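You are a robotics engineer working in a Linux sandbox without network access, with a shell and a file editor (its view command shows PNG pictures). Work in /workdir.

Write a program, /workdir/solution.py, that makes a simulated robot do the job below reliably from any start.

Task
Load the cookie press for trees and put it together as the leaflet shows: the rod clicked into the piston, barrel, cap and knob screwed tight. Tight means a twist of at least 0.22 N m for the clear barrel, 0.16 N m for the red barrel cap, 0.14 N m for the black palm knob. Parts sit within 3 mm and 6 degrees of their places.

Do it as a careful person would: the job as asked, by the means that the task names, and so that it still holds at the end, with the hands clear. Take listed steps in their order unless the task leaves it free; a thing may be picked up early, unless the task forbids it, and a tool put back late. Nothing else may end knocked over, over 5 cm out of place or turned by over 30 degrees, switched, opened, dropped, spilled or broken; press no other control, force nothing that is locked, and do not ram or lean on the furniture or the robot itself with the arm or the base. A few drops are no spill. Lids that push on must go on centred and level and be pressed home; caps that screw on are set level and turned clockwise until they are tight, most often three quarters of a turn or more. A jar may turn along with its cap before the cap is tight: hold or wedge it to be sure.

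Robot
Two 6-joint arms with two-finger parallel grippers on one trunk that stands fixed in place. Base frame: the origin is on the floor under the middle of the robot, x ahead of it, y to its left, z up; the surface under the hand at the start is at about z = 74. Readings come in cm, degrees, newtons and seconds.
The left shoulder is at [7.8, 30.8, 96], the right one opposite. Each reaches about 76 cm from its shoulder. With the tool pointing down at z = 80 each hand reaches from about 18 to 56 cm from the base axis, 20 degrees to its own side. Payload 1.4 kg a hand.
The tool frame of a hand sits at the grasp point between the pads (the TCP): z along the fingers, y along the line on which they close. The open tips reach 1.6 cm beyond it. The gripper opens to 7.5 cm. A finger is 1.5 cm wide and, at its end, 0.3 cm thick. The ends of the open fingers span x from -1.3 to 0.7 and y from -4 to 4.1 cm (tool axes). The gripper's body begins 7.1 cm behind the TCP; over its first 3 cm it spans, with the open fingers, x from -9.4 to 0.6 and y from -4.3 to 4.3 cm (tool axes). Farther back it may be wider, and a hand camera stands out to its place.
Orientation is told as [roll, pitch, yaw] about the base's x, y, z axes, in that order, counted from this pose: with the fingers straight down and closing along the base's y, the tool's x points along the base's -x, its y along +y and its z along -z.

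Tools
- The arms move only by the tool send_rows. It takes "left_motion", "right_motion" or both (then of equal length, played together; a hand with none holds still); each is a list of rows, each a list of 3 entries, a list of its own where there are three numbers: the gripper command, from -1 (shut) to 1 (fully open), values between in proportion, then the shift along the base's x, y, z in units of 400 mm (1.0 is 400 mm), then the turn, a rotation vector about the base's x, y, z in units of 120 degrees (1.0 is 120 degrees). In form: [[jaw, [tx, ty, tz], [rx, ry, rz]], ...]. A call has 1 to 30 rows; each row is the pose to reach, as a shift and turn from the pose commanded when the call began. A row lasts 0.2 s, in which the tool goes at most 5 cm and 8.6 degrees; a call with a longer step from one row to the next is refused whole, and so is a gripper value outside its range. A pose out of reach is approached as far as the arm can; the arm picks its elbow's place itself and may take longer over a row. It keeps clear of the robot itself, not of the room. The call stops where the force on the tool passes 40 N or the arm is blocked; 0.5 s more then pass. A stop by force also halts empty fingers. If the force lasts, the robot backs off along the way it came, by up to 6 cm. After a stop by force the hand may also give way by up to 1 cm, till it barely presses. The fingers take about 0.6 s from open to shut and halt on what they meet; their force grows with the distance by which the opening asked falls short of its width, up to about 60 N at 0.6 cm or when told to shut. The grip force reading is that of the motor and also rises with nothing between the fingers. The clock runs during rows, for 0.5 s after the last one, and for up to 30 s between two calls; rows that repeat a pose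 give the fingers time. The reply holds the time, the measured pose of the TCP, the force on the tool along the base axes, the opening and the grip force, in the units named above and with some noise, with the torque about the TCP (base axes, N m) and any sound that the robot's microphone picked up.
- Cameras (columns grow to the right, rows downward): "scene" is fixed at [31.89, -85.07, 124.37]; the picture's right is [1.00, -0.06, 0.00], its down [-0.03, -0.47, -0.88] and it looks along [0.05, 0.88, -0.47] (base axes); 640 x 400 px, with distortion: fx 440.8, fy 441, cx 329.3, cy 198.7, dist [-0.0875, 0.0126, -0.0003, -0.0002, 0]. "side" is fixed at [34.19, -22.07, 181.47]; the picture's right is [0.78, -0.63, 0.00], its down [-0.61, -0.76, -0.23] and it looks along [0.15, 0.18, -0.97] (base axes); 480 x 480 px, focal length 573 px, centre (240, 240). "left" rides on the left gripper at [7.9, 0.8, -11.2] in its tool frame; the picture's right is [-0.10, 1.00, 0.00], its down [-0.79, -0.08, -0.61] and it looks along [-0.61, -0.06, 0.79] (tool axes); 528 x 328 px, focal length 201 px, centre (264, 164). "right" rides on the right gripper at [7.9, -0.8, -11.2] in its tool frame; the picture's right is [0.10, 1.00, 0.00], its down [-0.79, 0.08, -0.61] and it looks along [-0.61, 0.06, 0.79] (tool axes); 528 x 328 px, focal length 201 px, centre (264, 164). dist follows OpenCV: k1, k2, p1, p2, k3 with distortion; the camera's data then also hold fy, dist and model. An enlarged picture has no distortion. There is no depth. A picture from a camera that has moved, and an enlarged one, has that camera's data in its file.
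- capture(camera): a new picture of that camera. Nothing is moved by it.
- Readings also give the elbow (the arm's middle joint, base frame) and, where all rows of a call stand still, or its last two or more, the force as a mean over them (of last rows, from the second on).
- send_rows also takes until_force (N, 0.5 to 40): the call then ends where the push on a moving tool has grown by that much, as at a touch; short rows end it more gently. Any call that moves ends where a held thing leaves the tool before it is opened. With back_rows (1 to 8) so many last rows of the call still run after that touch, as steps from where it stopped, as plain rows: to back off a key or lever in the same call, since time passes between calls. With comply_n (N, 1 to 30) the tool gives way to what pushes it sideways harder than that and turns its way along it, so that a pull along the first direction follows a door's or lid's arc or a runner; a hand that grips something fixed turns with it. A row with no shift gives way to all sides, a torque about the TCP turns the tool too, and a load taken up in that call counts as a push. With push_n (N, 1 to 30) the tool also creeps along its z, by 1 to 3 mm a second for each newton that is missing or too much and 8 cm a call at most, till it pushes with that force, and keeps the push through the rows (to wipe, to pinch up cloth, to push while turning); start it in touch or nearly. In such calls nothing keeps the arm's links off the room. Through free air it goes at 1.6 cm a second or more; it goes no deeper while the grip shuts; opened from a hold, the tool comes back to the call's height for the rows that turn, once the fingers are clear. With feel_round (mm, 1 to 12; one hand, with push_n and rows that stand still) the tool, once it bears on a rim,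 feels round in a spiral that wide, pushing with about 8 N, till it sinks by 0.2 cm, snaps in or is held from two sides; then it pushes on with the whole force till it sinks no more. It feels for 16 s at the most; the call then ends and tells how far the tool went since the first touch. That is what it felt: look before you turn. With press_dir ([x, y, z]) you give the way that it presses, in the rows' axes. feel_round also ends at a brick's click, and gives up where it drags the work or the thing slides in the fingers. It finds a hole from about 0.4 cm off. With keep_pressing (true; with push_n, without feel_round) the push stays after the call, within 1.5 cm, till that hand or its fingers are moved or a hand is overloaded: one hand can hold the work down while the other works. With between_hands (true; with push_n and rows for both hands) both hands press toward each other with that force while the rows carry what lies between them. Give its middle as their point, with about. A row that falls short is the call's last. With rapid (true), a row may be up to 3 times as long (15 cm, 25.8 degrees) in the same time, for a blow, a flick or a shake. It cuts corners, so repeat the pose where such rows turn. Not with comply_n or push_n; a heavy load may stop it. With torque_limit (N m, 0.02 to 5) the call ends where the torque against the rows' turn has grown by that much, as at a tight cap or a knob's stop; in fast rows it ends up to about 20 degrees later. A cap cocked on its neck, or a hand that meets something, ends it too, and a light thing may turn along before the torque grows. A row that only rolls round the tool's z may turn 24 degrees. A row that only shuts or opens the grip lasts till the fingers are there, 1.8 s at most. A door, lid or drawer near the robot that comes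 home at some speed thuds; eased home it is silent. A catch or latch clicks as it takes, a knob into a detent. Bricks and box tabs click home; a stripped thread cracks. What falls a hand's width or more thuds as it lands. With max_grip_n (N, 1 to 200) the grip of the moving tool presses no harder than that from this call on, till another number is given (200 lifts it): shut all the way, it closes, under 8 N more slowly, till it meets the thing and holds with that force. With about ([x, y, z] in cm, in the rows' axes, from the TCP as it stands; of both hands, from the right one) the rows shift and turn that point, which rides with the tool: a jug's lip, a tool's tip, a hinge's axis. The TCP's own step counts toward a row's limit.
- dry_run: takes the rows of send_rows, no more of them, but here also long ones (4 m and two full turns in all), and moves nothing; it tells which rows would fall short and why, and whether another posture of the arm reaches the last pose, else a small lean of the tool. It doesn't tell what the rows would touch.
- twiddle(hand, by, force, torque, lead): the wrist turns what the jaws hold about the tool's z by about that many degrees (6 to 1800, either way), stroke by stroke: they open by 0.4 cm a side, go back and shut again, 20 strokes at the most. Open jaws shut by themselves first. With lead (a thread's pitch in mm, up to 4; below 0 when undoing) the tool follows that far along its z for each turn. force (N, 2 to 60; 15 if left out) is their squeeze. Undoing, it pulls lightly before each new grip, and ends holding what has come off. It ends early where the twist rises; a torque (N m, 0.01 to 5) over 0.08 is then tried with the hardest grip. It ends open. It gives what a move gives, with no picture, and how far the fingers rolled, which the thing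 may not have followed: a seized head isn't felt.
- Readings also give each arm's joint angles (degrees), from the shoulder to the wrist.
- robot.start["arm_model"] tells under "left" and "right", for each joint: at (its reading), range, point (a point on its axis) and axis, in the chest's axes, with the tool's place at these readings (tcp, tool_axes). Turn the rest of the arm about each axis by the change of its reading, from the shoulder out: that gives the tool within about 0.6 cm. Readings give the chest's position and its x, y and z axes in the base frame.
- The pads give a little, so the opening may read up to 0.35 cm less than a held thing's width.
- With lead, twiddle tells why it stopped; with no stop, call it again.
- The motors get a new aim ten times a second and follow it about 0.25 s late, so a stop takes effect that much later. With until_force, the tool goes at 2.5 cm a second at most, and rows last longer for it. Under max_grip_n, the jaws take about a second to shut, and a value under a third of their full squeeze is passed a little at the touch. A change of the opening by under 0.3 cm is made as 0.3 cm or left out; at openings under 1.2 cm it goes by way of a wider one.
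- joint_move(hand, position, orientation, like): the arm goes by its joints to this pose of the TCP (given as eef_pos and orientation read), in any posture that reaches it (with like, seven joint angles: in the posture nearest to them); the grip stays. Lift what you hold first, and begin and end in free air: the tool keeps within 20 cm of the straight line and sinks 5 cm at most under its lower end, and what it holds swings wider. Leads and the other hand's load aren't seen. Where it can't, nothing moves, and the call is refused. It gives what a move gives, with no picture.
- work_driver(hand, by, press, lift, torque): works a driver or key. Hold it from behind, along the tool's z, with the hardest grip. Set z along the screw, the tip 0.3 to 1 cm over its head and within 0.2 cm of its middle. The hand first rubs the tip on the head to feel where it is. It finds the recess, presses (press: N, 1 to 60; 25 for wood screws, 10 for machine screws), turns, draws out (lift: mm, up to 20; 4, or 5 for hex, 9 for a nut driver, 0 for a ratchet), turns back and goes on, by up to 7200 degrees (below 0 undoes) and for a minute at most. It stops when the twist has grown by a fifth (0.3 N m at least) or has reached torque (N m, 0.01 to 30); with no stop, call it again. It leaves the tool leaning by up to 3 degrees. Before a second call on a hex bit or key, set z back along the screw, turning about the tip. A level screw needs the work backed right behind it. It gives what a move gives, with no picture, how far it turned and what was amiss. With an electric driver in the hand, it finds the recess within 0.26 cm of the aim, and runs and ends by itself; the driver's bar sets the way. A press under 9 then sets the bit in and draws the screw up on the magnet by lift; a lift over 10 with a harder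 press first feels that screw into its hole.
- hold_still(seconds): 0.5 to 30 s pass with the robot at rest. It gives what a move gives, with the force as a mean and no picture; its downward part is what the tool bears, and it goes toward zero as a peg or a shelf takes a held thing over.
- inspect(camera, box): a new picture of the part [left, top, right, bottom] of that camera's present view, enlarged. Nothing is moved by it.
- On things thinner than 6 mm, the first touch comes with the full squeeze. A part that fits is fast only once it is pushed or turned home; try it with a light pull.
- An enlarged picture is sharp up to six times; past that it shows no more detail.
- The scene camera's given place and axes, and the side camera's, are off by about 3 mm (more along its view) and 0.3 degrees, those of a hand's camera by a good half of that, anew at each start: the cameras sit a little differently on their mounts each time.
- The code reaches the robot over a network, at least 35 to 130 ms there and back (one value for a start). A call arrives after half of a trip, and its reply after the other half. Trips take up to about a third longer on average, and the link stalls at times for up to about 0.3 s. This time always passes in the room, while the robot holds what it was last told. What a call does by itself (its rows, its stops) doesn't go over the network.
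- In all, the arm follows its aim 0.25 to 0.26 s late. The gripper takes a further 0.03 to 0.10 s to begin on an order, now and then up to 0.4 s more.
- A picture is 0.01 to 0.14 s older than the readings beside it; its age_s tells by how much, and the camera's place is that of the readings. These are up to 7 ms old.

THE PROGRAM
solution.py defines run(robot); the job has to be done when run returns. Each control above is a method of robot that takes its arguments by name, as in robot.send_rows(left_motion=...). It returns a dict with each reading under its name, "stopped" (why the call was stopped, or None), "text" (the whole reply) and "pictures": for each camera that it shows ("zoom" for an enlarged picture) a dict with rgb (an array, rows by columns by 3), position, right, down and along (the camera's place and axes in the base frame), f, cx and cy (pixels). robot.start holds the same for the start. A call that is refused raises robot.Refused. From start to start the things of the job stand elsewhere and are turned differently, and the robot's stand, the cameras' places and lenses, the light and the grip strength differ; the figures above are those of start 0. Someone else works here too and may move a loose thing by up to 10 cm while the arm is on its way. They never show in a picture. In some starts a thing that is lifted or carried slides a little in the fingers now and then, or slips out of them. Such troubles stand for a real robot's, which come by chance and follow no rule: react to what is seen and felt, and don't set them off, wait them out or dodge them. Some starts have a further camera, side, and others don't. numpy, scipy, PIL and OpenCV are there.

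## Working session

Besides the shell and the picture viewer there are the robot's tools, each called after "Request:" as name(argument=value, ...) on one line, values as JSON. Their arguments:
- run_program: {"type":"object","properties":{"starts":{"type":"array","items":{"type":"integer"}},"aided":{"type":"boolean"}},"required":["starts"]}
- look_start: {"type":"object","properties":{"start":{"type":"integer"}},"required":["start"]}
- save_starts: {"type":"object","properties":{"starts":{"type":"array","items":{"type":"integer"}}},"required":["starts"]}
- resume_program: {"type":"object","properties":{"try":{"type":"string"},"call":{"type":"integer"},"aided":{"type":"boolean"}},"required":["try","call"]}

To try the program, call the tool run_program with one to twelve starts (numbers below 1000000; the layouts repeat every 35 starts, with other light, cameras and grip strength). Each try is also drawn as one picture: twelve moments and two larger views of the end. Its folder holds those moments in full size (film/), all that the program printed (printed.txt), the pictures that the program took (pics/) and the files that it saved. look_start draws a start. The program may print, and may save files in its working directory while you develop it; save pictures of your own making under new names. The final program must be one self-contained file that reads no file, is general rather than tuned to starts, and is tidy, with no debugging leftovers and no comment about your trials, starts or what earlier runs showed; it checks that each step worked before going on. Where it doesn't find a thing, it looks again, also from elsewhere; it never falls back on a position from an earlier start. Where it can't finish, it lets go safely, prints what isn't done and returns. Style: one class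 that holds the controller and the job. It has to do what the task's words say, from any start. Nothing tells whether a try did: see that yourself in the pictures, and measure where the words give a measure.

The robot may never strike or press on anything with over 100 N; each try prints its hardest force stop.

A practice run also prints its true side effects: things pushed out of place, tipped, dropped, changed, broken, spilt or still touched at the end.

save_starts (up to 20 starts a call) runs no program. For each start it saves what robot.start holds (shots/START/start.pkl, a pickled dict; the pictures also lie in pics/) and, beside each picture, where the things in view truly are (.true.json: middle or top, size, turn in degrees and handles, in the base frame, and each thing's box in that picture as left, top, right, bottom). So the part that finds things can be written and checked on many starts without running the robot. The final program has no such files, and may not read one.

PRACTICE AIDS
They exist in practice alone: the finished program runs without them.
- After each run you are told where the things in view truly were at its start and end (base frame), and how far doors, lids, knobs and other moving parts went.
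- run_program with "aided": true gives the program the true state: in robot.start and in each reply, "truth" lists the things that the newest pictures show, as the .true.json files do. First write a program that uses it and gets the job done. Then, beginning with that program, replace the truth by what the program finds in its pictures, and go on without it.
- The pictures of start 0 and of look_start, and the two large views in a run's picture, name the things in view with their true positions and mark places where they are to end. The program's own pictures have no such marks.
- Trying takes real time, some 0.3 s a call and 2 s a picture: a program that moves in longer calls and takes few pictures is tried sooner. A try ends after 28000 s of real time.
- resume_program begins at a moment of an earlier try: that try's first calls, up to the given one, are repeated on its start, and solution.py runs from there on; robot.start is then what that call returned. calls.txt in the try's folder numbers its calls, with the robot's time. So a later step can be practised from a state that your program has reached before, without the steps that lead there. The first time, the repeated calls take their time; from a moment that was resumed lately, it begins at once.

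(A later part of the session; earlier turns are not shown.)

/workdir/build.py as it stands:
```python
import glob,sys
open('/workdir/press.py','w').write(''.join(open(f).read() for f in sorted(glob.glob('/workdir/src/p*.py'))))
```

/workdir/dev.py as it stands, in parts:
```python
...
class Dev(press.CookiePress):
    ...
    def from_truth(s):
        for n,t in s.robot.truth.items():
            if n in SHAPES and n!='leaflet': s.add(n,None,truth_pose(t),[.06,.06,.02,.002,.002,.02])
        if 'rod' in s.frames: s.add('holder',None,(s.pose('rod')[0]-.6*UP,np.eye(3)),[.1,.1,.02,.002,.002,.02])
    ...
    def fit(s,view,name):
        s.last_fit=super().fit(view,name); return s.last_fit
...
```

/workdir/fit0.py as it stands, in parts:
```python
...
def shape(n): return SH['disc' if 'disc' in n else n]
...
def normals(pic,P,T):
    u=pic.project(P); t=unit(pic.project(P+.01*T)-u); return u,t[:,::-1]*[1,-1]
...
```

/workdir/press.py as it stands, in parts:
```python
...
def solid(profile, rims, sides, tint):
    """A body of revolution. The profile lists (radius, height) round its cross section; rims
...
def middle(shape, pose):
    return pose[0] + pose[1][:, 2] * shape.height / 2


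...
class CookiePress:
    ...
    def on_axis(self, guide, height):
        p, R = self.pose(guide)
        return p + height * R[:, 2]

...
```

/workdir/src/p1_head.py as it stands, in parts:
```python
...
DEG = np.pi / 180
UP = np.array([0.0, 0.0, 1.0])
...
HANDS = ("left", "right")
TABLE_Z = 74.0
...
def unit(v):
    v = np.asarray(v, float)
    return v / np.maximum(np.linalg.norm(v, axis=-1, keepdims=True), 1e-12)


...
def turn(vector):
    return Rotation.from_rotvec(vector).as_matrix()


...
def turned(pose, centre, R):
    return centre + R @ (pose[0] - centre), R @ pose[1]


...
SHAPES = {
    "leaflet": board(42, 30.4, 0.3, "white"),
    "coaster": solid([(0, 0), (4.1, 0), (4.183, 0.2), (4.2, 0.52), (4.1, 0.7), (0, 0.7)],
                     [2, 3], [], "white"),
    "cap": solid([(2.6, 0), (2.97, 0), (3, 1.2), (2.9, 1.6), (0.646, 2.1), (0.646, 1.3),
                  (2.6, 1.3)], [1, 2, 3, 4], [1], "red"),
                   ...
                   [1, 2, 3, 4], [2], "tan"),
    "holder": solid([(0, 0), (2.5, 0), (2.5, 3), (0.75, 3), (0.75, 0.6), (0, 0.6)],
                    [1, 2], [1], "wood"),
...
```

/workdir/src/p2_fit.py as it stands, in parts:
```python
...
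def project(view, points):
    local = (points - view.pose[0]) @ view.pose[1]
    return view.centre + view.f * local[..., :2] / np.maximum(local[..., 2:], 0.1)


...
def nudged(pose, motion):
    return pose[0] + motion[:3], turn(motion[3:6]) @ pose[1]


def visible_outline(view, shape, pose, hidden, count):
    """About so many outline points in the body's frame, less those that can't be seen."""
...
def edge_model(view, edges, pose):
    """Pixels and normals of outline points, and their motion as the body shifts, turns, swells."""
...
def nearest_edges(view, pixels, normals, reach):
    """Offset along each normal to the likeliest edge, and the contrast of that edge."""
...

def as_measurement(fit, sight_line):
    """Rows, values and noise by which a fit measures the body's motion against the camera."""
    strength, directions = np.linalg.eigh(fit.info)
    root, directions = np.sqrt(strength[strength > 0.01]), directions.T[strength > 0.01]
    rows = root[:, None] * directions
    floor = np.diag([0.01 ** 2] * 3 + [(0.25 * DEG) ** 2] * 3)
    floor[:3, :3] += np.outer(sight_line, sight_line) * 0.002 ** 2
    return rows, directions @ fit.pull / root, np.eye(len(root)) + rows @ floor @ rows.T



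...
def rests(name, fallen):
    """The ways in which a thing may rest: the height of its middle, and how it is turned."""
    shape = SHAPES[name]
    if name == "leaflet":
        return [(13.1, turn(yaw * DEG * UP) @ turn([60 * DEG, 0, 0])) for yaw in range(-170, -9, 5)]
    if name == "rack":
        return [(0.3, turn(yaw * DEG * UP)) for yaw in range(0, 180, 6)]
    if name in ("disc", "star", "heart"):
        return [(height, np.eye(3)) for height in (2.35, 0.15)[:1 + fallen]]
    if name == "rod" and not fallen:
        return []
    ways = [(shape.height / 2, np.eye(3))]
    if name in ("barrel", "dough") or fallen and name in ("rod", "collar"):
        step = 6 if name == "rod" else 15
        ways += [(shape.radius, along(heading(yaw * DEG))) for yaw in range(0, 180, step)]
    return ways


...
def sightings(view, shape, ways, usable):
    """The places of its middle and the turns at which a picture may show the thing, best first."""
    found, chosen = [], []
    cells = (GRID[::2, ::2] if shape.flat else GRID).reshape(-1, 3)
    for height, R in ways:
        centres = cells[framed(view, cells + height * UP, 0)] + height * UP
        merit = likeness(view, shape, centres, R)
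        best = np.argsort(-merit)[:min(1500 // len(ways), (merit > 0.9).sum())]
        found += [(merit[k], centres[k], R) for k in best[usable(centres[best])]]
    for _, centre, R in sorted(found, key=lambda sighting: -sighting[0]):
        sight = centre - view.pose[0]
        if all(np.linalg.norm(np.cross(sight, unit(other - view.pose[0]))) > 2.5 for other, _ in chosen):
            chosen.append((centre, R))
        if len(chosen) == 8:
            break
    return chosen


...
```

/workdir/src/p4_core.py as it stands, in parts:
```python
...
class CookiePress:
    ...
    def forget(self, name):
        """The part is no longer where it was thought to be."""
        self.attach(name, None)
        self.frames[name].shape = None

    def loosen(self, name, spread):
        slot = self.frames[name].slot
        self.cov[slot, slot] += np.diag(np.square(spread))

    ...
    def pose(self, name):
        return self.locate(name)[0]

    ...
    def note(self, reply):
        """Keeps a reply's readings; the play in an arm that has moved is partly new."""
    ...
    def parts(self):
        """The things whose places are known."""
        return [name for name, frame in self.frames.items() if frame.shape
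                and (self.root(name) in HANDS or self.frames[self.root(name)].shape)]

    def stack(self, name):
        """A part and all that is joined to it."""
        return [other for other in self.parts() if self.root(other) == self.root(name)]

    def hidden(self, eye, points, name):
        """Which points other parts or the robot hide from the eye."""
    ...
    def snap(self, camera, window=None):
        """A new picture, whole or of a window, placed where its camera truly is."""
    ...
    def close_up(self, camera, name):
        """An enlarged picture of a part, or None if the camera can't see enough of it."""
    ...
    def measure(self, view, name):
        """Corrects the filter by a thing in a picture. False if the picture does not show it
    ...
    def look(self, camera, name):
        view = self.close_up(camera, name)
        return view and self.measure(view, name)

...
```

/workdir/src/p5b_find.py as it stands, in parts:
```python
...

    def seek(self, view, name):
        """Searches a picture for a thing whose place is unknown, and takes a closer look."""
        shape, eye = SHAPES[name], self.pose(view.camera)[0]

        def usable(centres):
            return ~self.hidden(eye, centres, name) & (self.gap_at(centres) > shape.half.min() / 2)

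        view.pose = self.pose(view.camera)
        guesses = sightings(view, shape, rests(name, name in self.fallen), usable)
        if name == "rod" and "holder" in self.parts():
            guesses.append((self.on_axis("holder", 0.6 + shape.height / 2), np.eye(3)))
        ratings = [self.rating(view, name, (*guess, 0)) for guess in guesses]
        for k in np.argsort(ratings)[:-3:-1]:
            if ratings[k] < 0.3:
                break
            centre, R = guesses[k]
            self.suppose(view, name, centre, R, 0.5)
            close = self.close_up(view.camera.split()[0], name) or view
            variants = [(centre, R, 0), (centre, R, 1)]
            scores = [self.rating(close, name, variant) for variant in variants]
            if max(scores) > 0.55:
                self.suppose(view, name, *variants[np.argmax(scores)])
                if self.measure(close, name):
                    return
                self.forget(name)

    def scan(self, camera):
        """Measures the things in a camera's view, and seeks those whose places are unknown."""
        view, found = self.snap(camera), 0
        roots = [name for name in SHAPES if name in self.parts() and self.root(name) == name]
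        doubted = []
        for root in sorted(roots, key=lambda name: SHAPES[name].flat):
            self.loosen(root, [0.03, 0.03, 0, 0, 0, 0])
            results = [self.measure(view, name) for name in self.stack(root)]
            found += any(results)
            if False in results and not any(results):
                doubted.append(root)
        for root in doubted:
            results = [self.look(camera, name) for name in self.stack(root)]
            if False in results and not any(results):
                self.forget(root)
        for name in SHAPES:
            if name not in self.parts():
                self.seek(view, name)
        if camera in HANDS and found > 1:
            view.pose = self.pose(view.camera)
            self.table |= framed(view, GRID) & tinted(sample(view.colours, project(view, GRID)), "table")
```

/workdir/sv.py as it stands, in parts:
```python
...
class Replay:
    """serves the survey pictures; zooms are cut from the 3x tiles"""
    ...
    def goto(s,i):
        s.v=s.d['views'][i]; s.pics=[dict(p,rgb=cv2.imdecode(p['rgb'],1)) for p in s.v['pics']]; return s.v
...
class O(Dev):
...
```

View /workdir/v/m1.png

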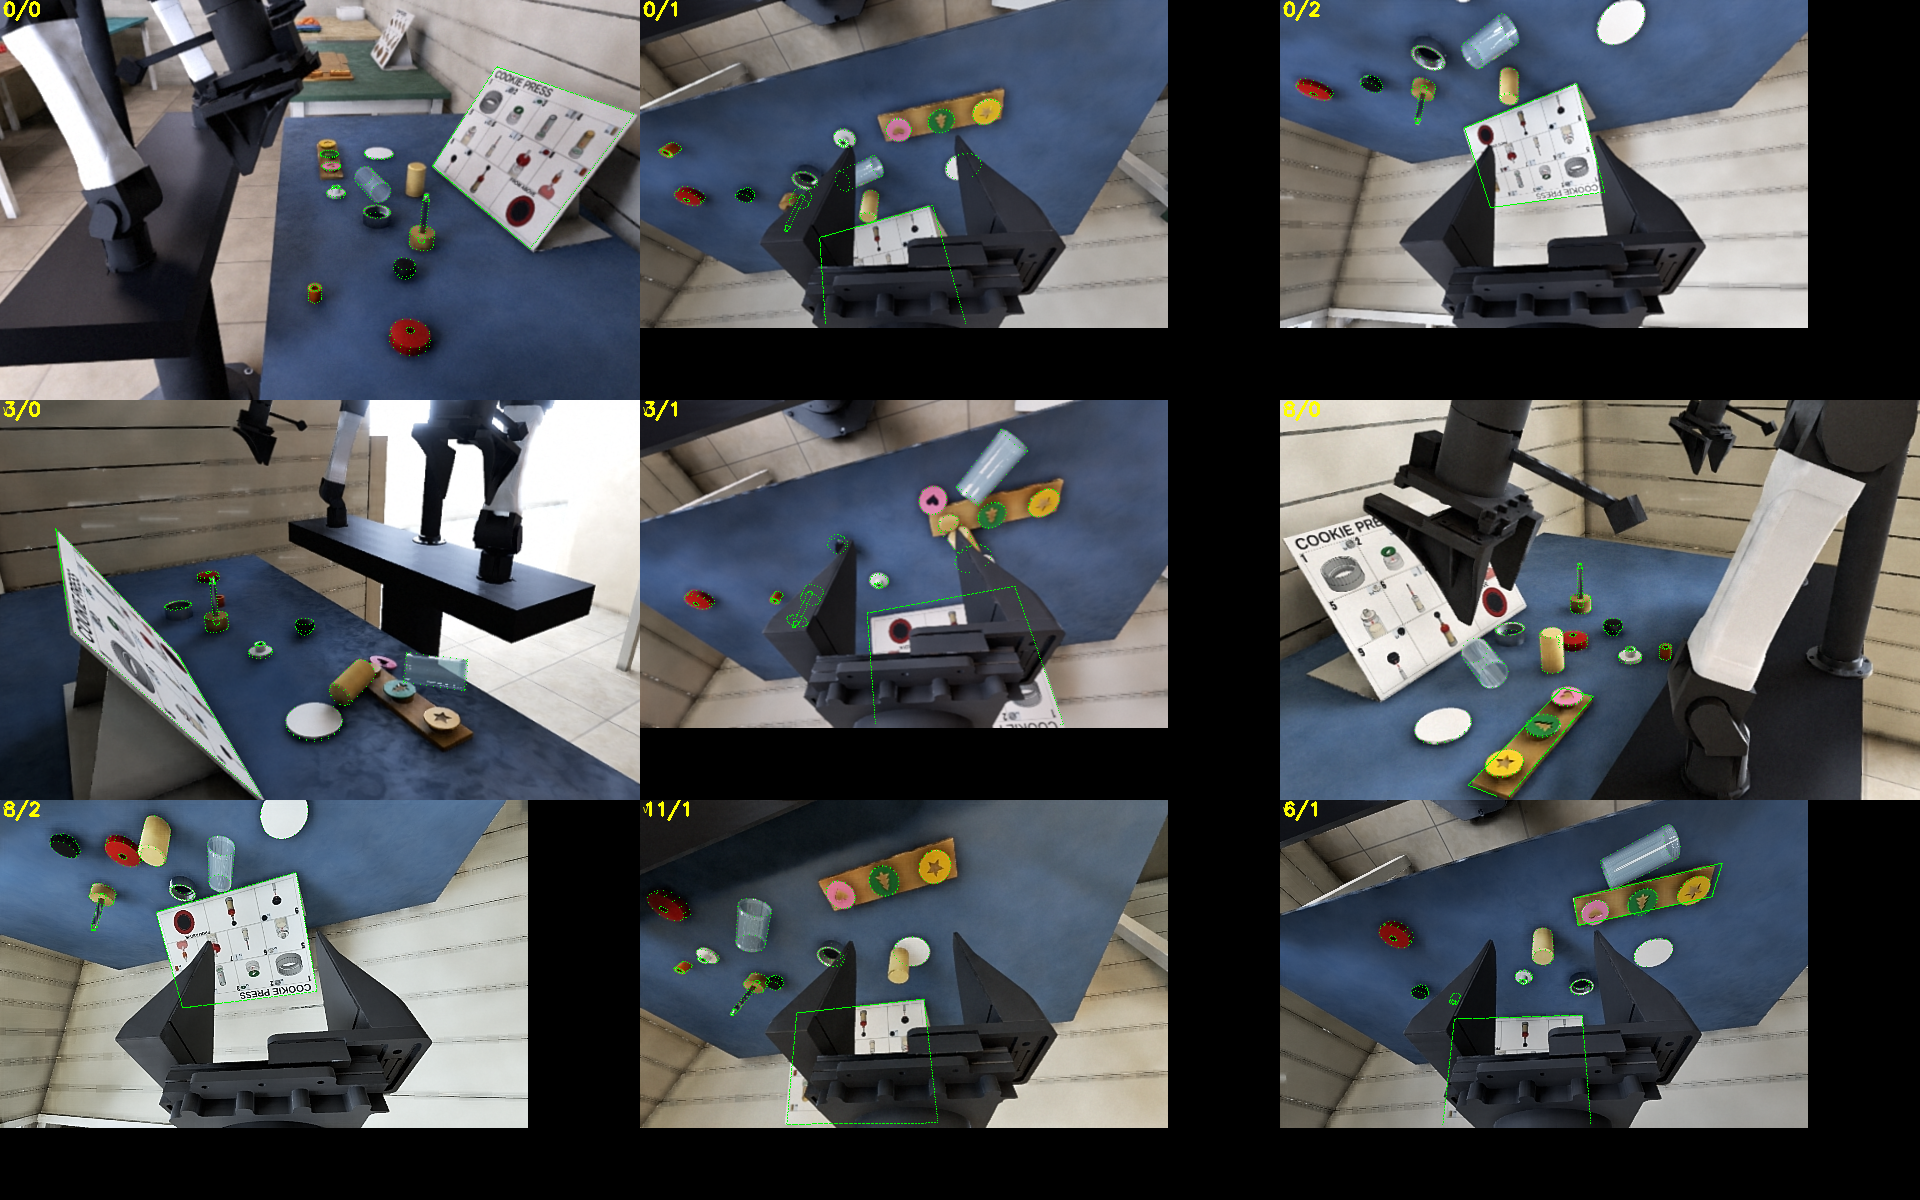

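```bash
cd /workdir; cat > t4.py <<'E'
from sv import *
import itertools
os.chdir('/tmp/o'); res={}; ims=[]
for k in (0,4,8,10):
    rp=Replay(k); s=O(rp); s.from_truth()
    for i in (0,4,5):
        v=rp.goto(i); s.note(v['reading']); c=v['camera']; w=s.snap(c)
        for n in ('cap','coaster','disc','heart','piston','knob','ring','collar','dough'): s.measure(w,n)
        for n in ('cap','piston','knob','ring','collar','dough'): s.look(c,n)
        s.loosen('holder',[.2,.2,0,0,0,0]); z=s.close_up(c,'holder')
        if z is None: continue
        for r,h in itertools.product(np.arange(2.0,2.9,.1),np.arange(2.4,3.7,.2)):
            SHAPES['holder']=solid([(0,0),(r,0),(r,h),(0.75,h),(0.75,0.6),(0,0.6)],[1,2],[1],'wood')
            f=s.fit(z,'holder'); res.setdefault((round(r,1),round(h,1)),[]).append(f.support-f.surprise/200 if f else 0)
        ims.append(cv2.resize(z.rgb,None,fx=300/z.rgb.shape[0],fy=300/z.rgb.shape[0])[:300,:])
for k in sorted(res,key=lambda k:-np.mean(res[k]))[:6]: print(k,np.mean(res[k]).round(2),np.array(res[k]))
cv2.imwrite('/workdir/v/m1.png',np.hstack(ims[:4])[...,::-1])
E
python t4.py; grep -E "VIEW|  @" /tmp/o3/log.txt | sed -e 's/ r\[[^]]*\]//' | cut -c1-150 | head -32
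```

```text
(np.float64(2.4), np.float64(3.0)) 0.91 [0.9  0.94 0.96 0.91 0.94 0.93 0.89 0.93 0.9  0.89 0.86 0.83]
(np.float64(2.4), np.float64(2.8)) 0.8 [0.77 0.85 0.85 0.8  0.83 0.8  0.77 0.86 0.78 0.82 0.74 0.73]
(np.float64(2.4), np.float64(3.4)) 0.78 [0.75 0.81 0.82 0.79 0.84 0.84 0.78 0.83 0.76 0.72 0.71 0.68]
(np.float64(2.5), np.float64(3.0)) 0.76 [0.72 0.81 0.79 0.75 0.84 0.8  0.71 0.79 0.71 0.68 0.78 0.7 ]
(np.float64(2.5), np.float64(2.8)) 0.76 [0.7  0.82 0.8  0.73 0.84 0.79 0.68 0.81 0.71 0.71 0.77 0.72]
(np.float64(2.4), np.float64(3.2)) 0.75 [0.72 0.77 0.79 0.73 0.8  0.78 0.73 0.76 0.73 0.78 0.75 0.68]
VIEW 0 scene
  @2 scene leaflet sup 0.98 sur 12 m1.0 sh1.0 d[1.34 7.73 0.3 ] leaflet c[73.37 27.7  87.1 ] tilt 60.0 0.08s
  @3 scene coaster sup 0.80 sur 1 m1.0 sh1.0 d[-0.62 -0.91 -0.39] coaster c[53.39 38.11 73.96] tilt 2.6 true [53.5, 37.9, 74.3] tilt 0 yaw -84.0 0.05s
  @4 scene cap sup 0.86 sur 10 m0.9 sh1.0 d[ 0.41 -1.87 -0.38] cap c[ 46.4  -33.93  75.05] tilt 0.1 true [46.5, -35.0, 75.0] tilt 0 yaw -44.0 0.05s
  @5 scene dough sup 0.89 sur 10 m1.0 sh1.0 d[1.11 1.47 0.62] dough c[44.32 34.87 76.05] tilt 99.9 true [44.6, 35.1, 76.6] tilt 81 yaw 61.0 0.07s
  @6 scene holder sup 0.91 sur 4 m1.0 sh1.0 d[-1.22 -4.29 -1.82] holder c[53.79 -5.25 73.71] tilt 0.0 0.06s
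  @7 scene piston sup 0.91 sur 3 m0.9 sh1.0 d[-0.35 -0.58 -0.09] piston c[51.64 14.46 75.09] tilt 0.0 true [51.7, 13.9, 75.1] tilt 0 yaw -17.0 0.06s
  @8 scene knob sup 0.84 sur 8 m0.8 sh1.0 d[-1.13 -2.25 -0.01] knob c[39.88 10.76 75.45] tilt 0.0 true [39.8, 10.2, 75.4] tilt 0 yaw 120.0 0.06s
  @9 scene ring sup 0.72 sur 6 m1.0 sh1.0 d[-0.91 -0.73 -0.08] ring c[ 60.1  -12.73  75.3 ] tilt 0.1 true [60.2, -13.3, 75.3] tilt 0 yaw 75.0 0.06s
  @10 scene barrel sup 0.73 sur 5 m1.0 sh1.0 d[-0.36 -0.42 -0.26] barrel c[30.77 39.84 76.56] tilt 90.0 true [30.8, 39.7, 76.6] tilt 90 yaw -46.0 0.07
  @11 scene rod sup 0.82 sur 2 m1.0 sh0.8 d[-0.19 -0.71  0.01] rod c[53.62 -5.85 78.51] tilt 0.0 true [55.0, -2.0, 80.1] tilt 0 yaw -90.0 0.05s
VIEW 1 left
  @13 left  cap sup 0.68 sur 7 m1.0 sh1.0 d[-1.44 -2.62 -0.55] cap c[ 46.49 -35.22  75.04] tilt 0.2 true [46.5, -35.0, 75.0] tilt 0 yaw -44.0 0.07s
  @13 left  dough sup 0.53 sur 7 m0.9 sh0.7 d[-2.91 -0.21 -1.07] dough c[44.28 34.51 76.27] tilt 100.3 true [44.6, 35.1, 76.6] tilt 81 yaw 61.0 0.05s
  @13 left  piston sup 0.68 sur 60 m1.0 sh1.0 REJECT d[0.23 1.17 2.36] piston c[51.58 13.84 75.1 ] tilt 0.1 true [51.7, 13.9, 75.1] tilt 0 yaw -17.0 0
  @13 left  barrel sup 0.29 sur 1 m0.9 sh1.0 REJECT d[-0.1  -0.25 -0.18] barrel c[30.8  39.43 76.56] tilt 90.0 true [30.8, 39.7, 76.6] tilt 90 yaw -46
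  @14 left  piston sup 0.77 sur 75 m0.9 sh1.0 REJECT d[0.37 1.19 2.45] piston c[51.58 13.84 75.1 ] tilt 0.1 true [51.7, 13.9, 75.1] tilt 0 yaw -17.0 0
  @15 left  barrel sup 0.19 sur 3 m0.9 sh1.0 REJECT d[-0.01 -0.29 -0.41] barrel c[30.8  39.43 76.56] tilt 90.0 true [30.8, 39.7, 76.6] tilt 90 yaw -46
  @16 left  disc sup 0.79 sur 1 m1.0 sh1.0 d[-0.28 -0.4   0.68] disc c[41.74 41.58 76.91] tilt 5.4 true [39.3, 40.4, 76.3] tilt 0 yaw -88.0 0.06s
  @17 left  star sup 0.76 sur 1 m1.0 sh1.0 d[-0.43 -0.53  1.08] star c[41.62 50.44 77.23] tilt 4.6 true [39.0, 49.5, 76.3] tilt 0 yaw -90.0 0.06s
  @18 left  heart sup 0.91 sur 1 m1.0 sh1.0 d[ 0.1   0.29 -0.49] heart c[36.04 31.29 75.91] tilt 11.5 true [34.3, 30.1, 74.7] tilt 14 yaw -107.0 0.06s
  @21 left  piston sup 0.80 sur 6 m1.0 sh1.0 d[-0.36  0.66  1.56] piston c[52.59 14.62 76.53] tilt 2.9 true [51.7, 13.9, 75.1] tilt 0 yaw -17.0 0.06s
  @22 left  collar sup 0.87 sur 1 m0.9 sh1.0 d[ 0.1  -0.15  0.11] collar c[ 51.02 -14.18  75.2 ] tilt 0.1 true [50.3, -13.9, 75.2] tilt 0 yaw -33.0 0.
  @23 left  barrel sup 0.82 sur 7 m1.0 sh1.0 d[-0.23 -0.23  0.41] barrel c[33.04 40.89 76.56] tilt 90.2 true [30.8, 39.7, 76.6] tilt 90 yaw -46.0 0.07
VIEW 2 left
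  @25 left  coaster sup 0.78 sur 33 m0.9 sh0.8 REJECT d[2.34 1.98 1.79] coaster c[53.21 37.64 74.18] tilt 3.0 true [53.5, 37.9, 74.3] tilt 0 yaw -84.0
  @25 left  cap sup 0.67 sur 12 m1.0 sh1.0 d[ 1.06  1.22 -1.53] cap c[ 46.43 -35.59  75.04] tilt 0.2 true [46.5, -35.0, 75.0] tilt 0 yaw -44.0 0.07s
  @25 left  holder sup 0.37 sur 7 m0.4 sh0.9 REJECT d[0.59 0.9  0.6 ] holder c[53.9  -5.76 73.97] tilt 0.3 0.07s
  @25 left  piston sup 0.67 sur 1 m1.0 sh1.0 d[-0.01  0.11  0.22] piston c[52.51 14.22 76.2 ] tilt 1.9 true [51.7, 13.9, 75.1] tilt 0 yaw -17.0 0.07s
  @25 left  collar sup 0.72 sur 5 m0.6 sh1.0 d[-0.14 -0.02  0.01] collar c[ 51.03 -14.49  75.2 ] tilt 0.1 true [50.3, -13.9, 75.2] tilt 0 yaw -33.0 0.
  @25 left  knob sup 0.92 sur 62 m1.0 sh0.6 REJECT d[1.14 0.94 0.14] knob c[39.7   9.81 75.45] tilt 0.1 true [39.8, 10.2, 75.4] tilt 0 yaw 120.0 0.04s
  @25 left  ring sup 0.77 sur 7 m1.0 sh0.9 d[0.2  0.3  0.26] ring c[ 60.18 -13.33  75.32] tilt 0.1 true [60.2, -13.3, 75.3] tilt 0 yaw 75.0 0.03s
```

View /workdir/v/m1.png

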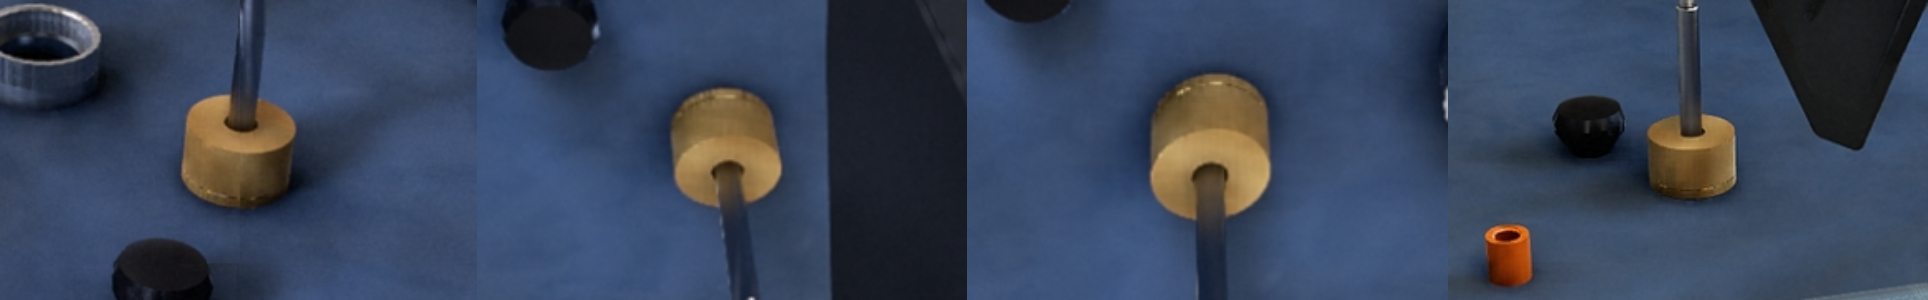

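```bash
cd /workdir; python - <<'E'
p='src/p1_head.py'; s=open(p).read()
s=s.replace("[(0, 0), (2.5, 0), (2.5, 3), (0.75, 3), (0.75, 0.6), (0, 0.6)]","[(0, 0), (2.4, 0), (2.4, 3), (0.7, 3), (0.7, 0.6), (0, 0.6)]"); open(p,'w').write(s)
p='src/p2_fit.py'; s=open(p).read()
s=s.replace('''    if name == "rack":
        return [(0.3, turn(yaw * DEG * UP)) for yaw in range(0, 180, 6)]
''','').replace('''    if name == "rod" and not fallen:''','''    if name == "rack" or name == "rod" and not fallen:''')
s=s.replace('''        if all(np.linalg.norm(np.cross(sight, unit(other - view.pose[0]))) > 2.5 for other, _ in chosen):
            chosen.append((centre, R))
        if len(chosen) == 8:''','''        if all(np.linalg.norm(np.cross(sight, unit(other - view.pose[0]))) > 2.5
               or abs(R[:, 2] @ turns[:, 2]) < 0.8 for other, turns in chosen):
            chosen.append((centre, R))
        if len(chosen) == 10:''')
open(p,'w').write(s)
p='src/p5b_find.py'; s=open(p).read()
s=s.replace('''        guesses = sightings(view, shape, rests(name, name in self.fallen), usable)
        if name == "rod" and "holder" in self.parts():
            guesses.append((self.on_axis("holder", 0.6 + shape.height / 2), np.eye(3)))
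''','''        guesses = sightings(view, shape, rests(name, name in self.fallen), usable) + self.hints(name)
''')
s=s.replace('''    def seek(self, view, name):''','''    def hints(self, name):
        """Where other things suggest that the middle of this one is, and how it is turned."""
        known = self.parts()
        if name == "rod" and "holder" in known:
            return [(self.on_axis("holder", 6.1), np.eye(3))]
        if name == "rack" and "disc" in known:
            centre = self.pose("disc")[0] * [1, 1, 0]
            ends = [self.pose(end)[0] - centre for end in ("star", "heart") if end in known]
            return [(centre + (TABLE_Z + 0.3) * UP, turn(np.arctan2(y, x) * UP)) for x, y, _ in ends]
        return []

    def seek(self, view, name):''')
s=s.replace('''        view, found = self.snap(camera), 0
        roots = [name for name in SHAPES if name in self.parts() and self.root(name) == name]
        doubted = []
        for root in sorted(roots, key=lambda name: SHAPES[name].flat):
            self.loosen(root, [0.03, 0.03, 0, 0, 0, 0])
            results = [self.measure(view, name) for name in self.stack(root)]
            found += any(results)
            if False in results and not any(results):
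                doubted.append(root)
        for root in doubted:
            results = [self.look(camera, name) for name in self.stack(root)]
            if False in results and not any(results):
                self.forget(root)
''','''        view = self.snap(camera)
        roots = [name for name in self.parts() if self.root(name) == name]
        for root in roots:
            self.loosen(root, [0.03, 0.03, 0, 0, 0, 0])
        fits = {name: self.fit(view, name) for root in roots for name in self.stack(root)}
        clearest = sorted(filter(fits.get, fits), key=lambda name: -fits[name].support * fits[name].share)
        seen = {name: self.measure(view, name) for name in clearest}
        for root in roots:
            if missed([seen.get(name) for name in self.stack(root)]):
                if missed([self.look(camera, name) for name in self.stack(root)]):
                    self.forget(root)
''').replace("if camera in HANDS and found > 1:","if camera in HANDS and list(seen.values()).count(True) > 1:")
open(p,'w').write(s)
p='src/p2_fit.py'; s=open(p).read()
s=s.replace('''def as_measurement(fit, sight_line):''','''def missed(results):
    """Whether some look should have shown a thing and none did."""
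    return False in results and True not in results


def as_measurement(fit, sight_line):''')
open(p,'w').write(s)
E
python build.py; (python sv.py "range(0,12,2)" > /tmp/a.txt &  python sv.py "range(1,12,2)"; wait; cat /tmp/a.txt); grep -h REJECT /tmp/o{0,1,2,3,4,5,6,7,8,9,10,11}/log.txt | sed -e 's/ r\[[^]]*\]//' | cut -c1-100
```

```text
1 14s -collar |  |  |  | 
3 16s -disc -star -heart -rack -collar |  |  |  | 
5 19s -star |  |  |  | 
7 17s  |  |  |  | 
9 18s -rod | knob!2 -rod | knob!2 |  | 
11 20s  |  |  |  | 
0 14s -star |  |  |  | 
2 24s -star -barrel | -barrel | -barrel |  | 
4 18s  |  |  |  | 
6 15s -star |  |  |  | 
8 21s -leaflet | -leaflet |  |  | 
10 18s  |  |  |  | 
  @20 left  leaflet sup 0.76 sur 32 m0.9 sh0.7 REJECT d[-0.31 -0.73  0.13] leaflet c[79.75  6.92 87.
  @23 left  leaflet sup 0.93 sur 43 m0.8 sh0.8 REJECT d[-0.48 -0.86  0.23] leaflet c[ 71.57 -15.68  
  @24 left  leaflet sup 0.88 sur 52 m0.8 sh0.8 REJECT d[-0.51 -0.78  0.29] leaflet c[ 71.68 -15.65  
  @20 left  leaflet sup 0.89 sur 51 m0.9 sh0.8 REJECT d[-0.74 -0.88  0.05] leaflet c[69.47 -4.91 87.
  @21 left  leaflet sup 0.77 sur 33 m0.9 sh0.8 REJECT d[-0.35 -0.89 -0.11] leaflet c[69.54 -4.93 87.
  @20 left  leaflet sup 0.90 sur 32 m0.9 sh0.8 REJECT d[-0.5  -0.36  0.12] leaflet c[ 72.28 -15.49  
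  @21 left  leaflet sup 0.95 sur 38 m0.9 sh0.7 REJECT d[-0.63 -0.27  0.2 ] leaflet c[ 72.28 -15.5   
  @18 left  dough sup 0.76 sur 154 m1.0 sh1.0 REJECT d[-0.46 -1.48  0.47] dough c[46.87 19.43 77.81]
  @19 left  dough sup 0.07 sur 1 m0.5 sh0.8 REJECT d[ 0.04  0.12 -0.02] dough c[47.04 19.4  77.81] t
```

```bash
cd /workdir; cat > t5.py <<'E'
from sv import *
from scipy.optimize import least_squares
os.chdir('/tmp/o'); obs=[]; x0=[]
for j,k in enumerate((0,1,2,4,5,7,9,10,11)):
    ck=pickle.load(open('/tmp/o%d/ck.pkl'%k,'rb')); L=ck['frames']['leaflet'].pose
    rp=Replay(k); s=O(rp); s.from_truth(); s.add('leaflet',None,L,[1,1,.3,.02,.02,.03])
    m=middle(SHAPES['leaflet'],L); x0+=[m[0],m[1],np.arctan2(L[1][1,0],L[1][0,0])]
    for i in (0,2,5):
        v=rp.goto(i); s.note(v['reading']); c=v['camera']; w=s.snap(c)
        for rep in range(2):
            for n in ('cap','coaster','disc','heart','piston','knob','ring','collar','dough','holder'): s.measure(w,n) if rep==0 else s.look(c,n)
        z=s.close_up(c,'leaflet')
        if z is None: continue
        f=s.fit(z,'leaflet'); pose=nudged(s.pose('leaflet'),f.motion)
        e=visible_outline(z,SHAPES['leaflet'],pose,lambda p:s.hidden(z.pose[0],p,'leaflet'),200); mo=edge_model(z,e,pose); off,con=nearest_edges(z,mo.pixels,mo.normals,3); g=con>3
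        obs.append((j,Record(pose=z.pose,f=z.f,centre=z.centre),e.points[g]/[21,15.2,1]*[1,1,0],(mo.pixels+mo.normals*off[:,None])[g],mo.normals[g],np.linalg.norm(m-z.pose[0])/z.f))
def res(x):
    out=[]
    for j,v,u,px,n,sc in obs:
        a,b,yaw=x[4+3*j:7+3*j]; R=turn(yaw*UP)@turn([x[2]*DEG,0,0])
        out.append(dot(project(v,(u*[x[0]/2,x[1]/2,0])@R.T+[a,b,74+x[3]])-px,n)*sc)
    return np.concatenate(out)
r=least_squares(res,[42,30.4,60,13.25]+x0,loss='soft_l1',f_scale=.1); print(r.x[:4],np.median(abs(r.fun)),np.median(abs(res([42,30.4,60,13.25]+list(r.x[4:])))))
E
python t5.py
```

```text
[42.11 30.25 59.86 13.38] 0.048558724999367905 0.10561199492287407
```

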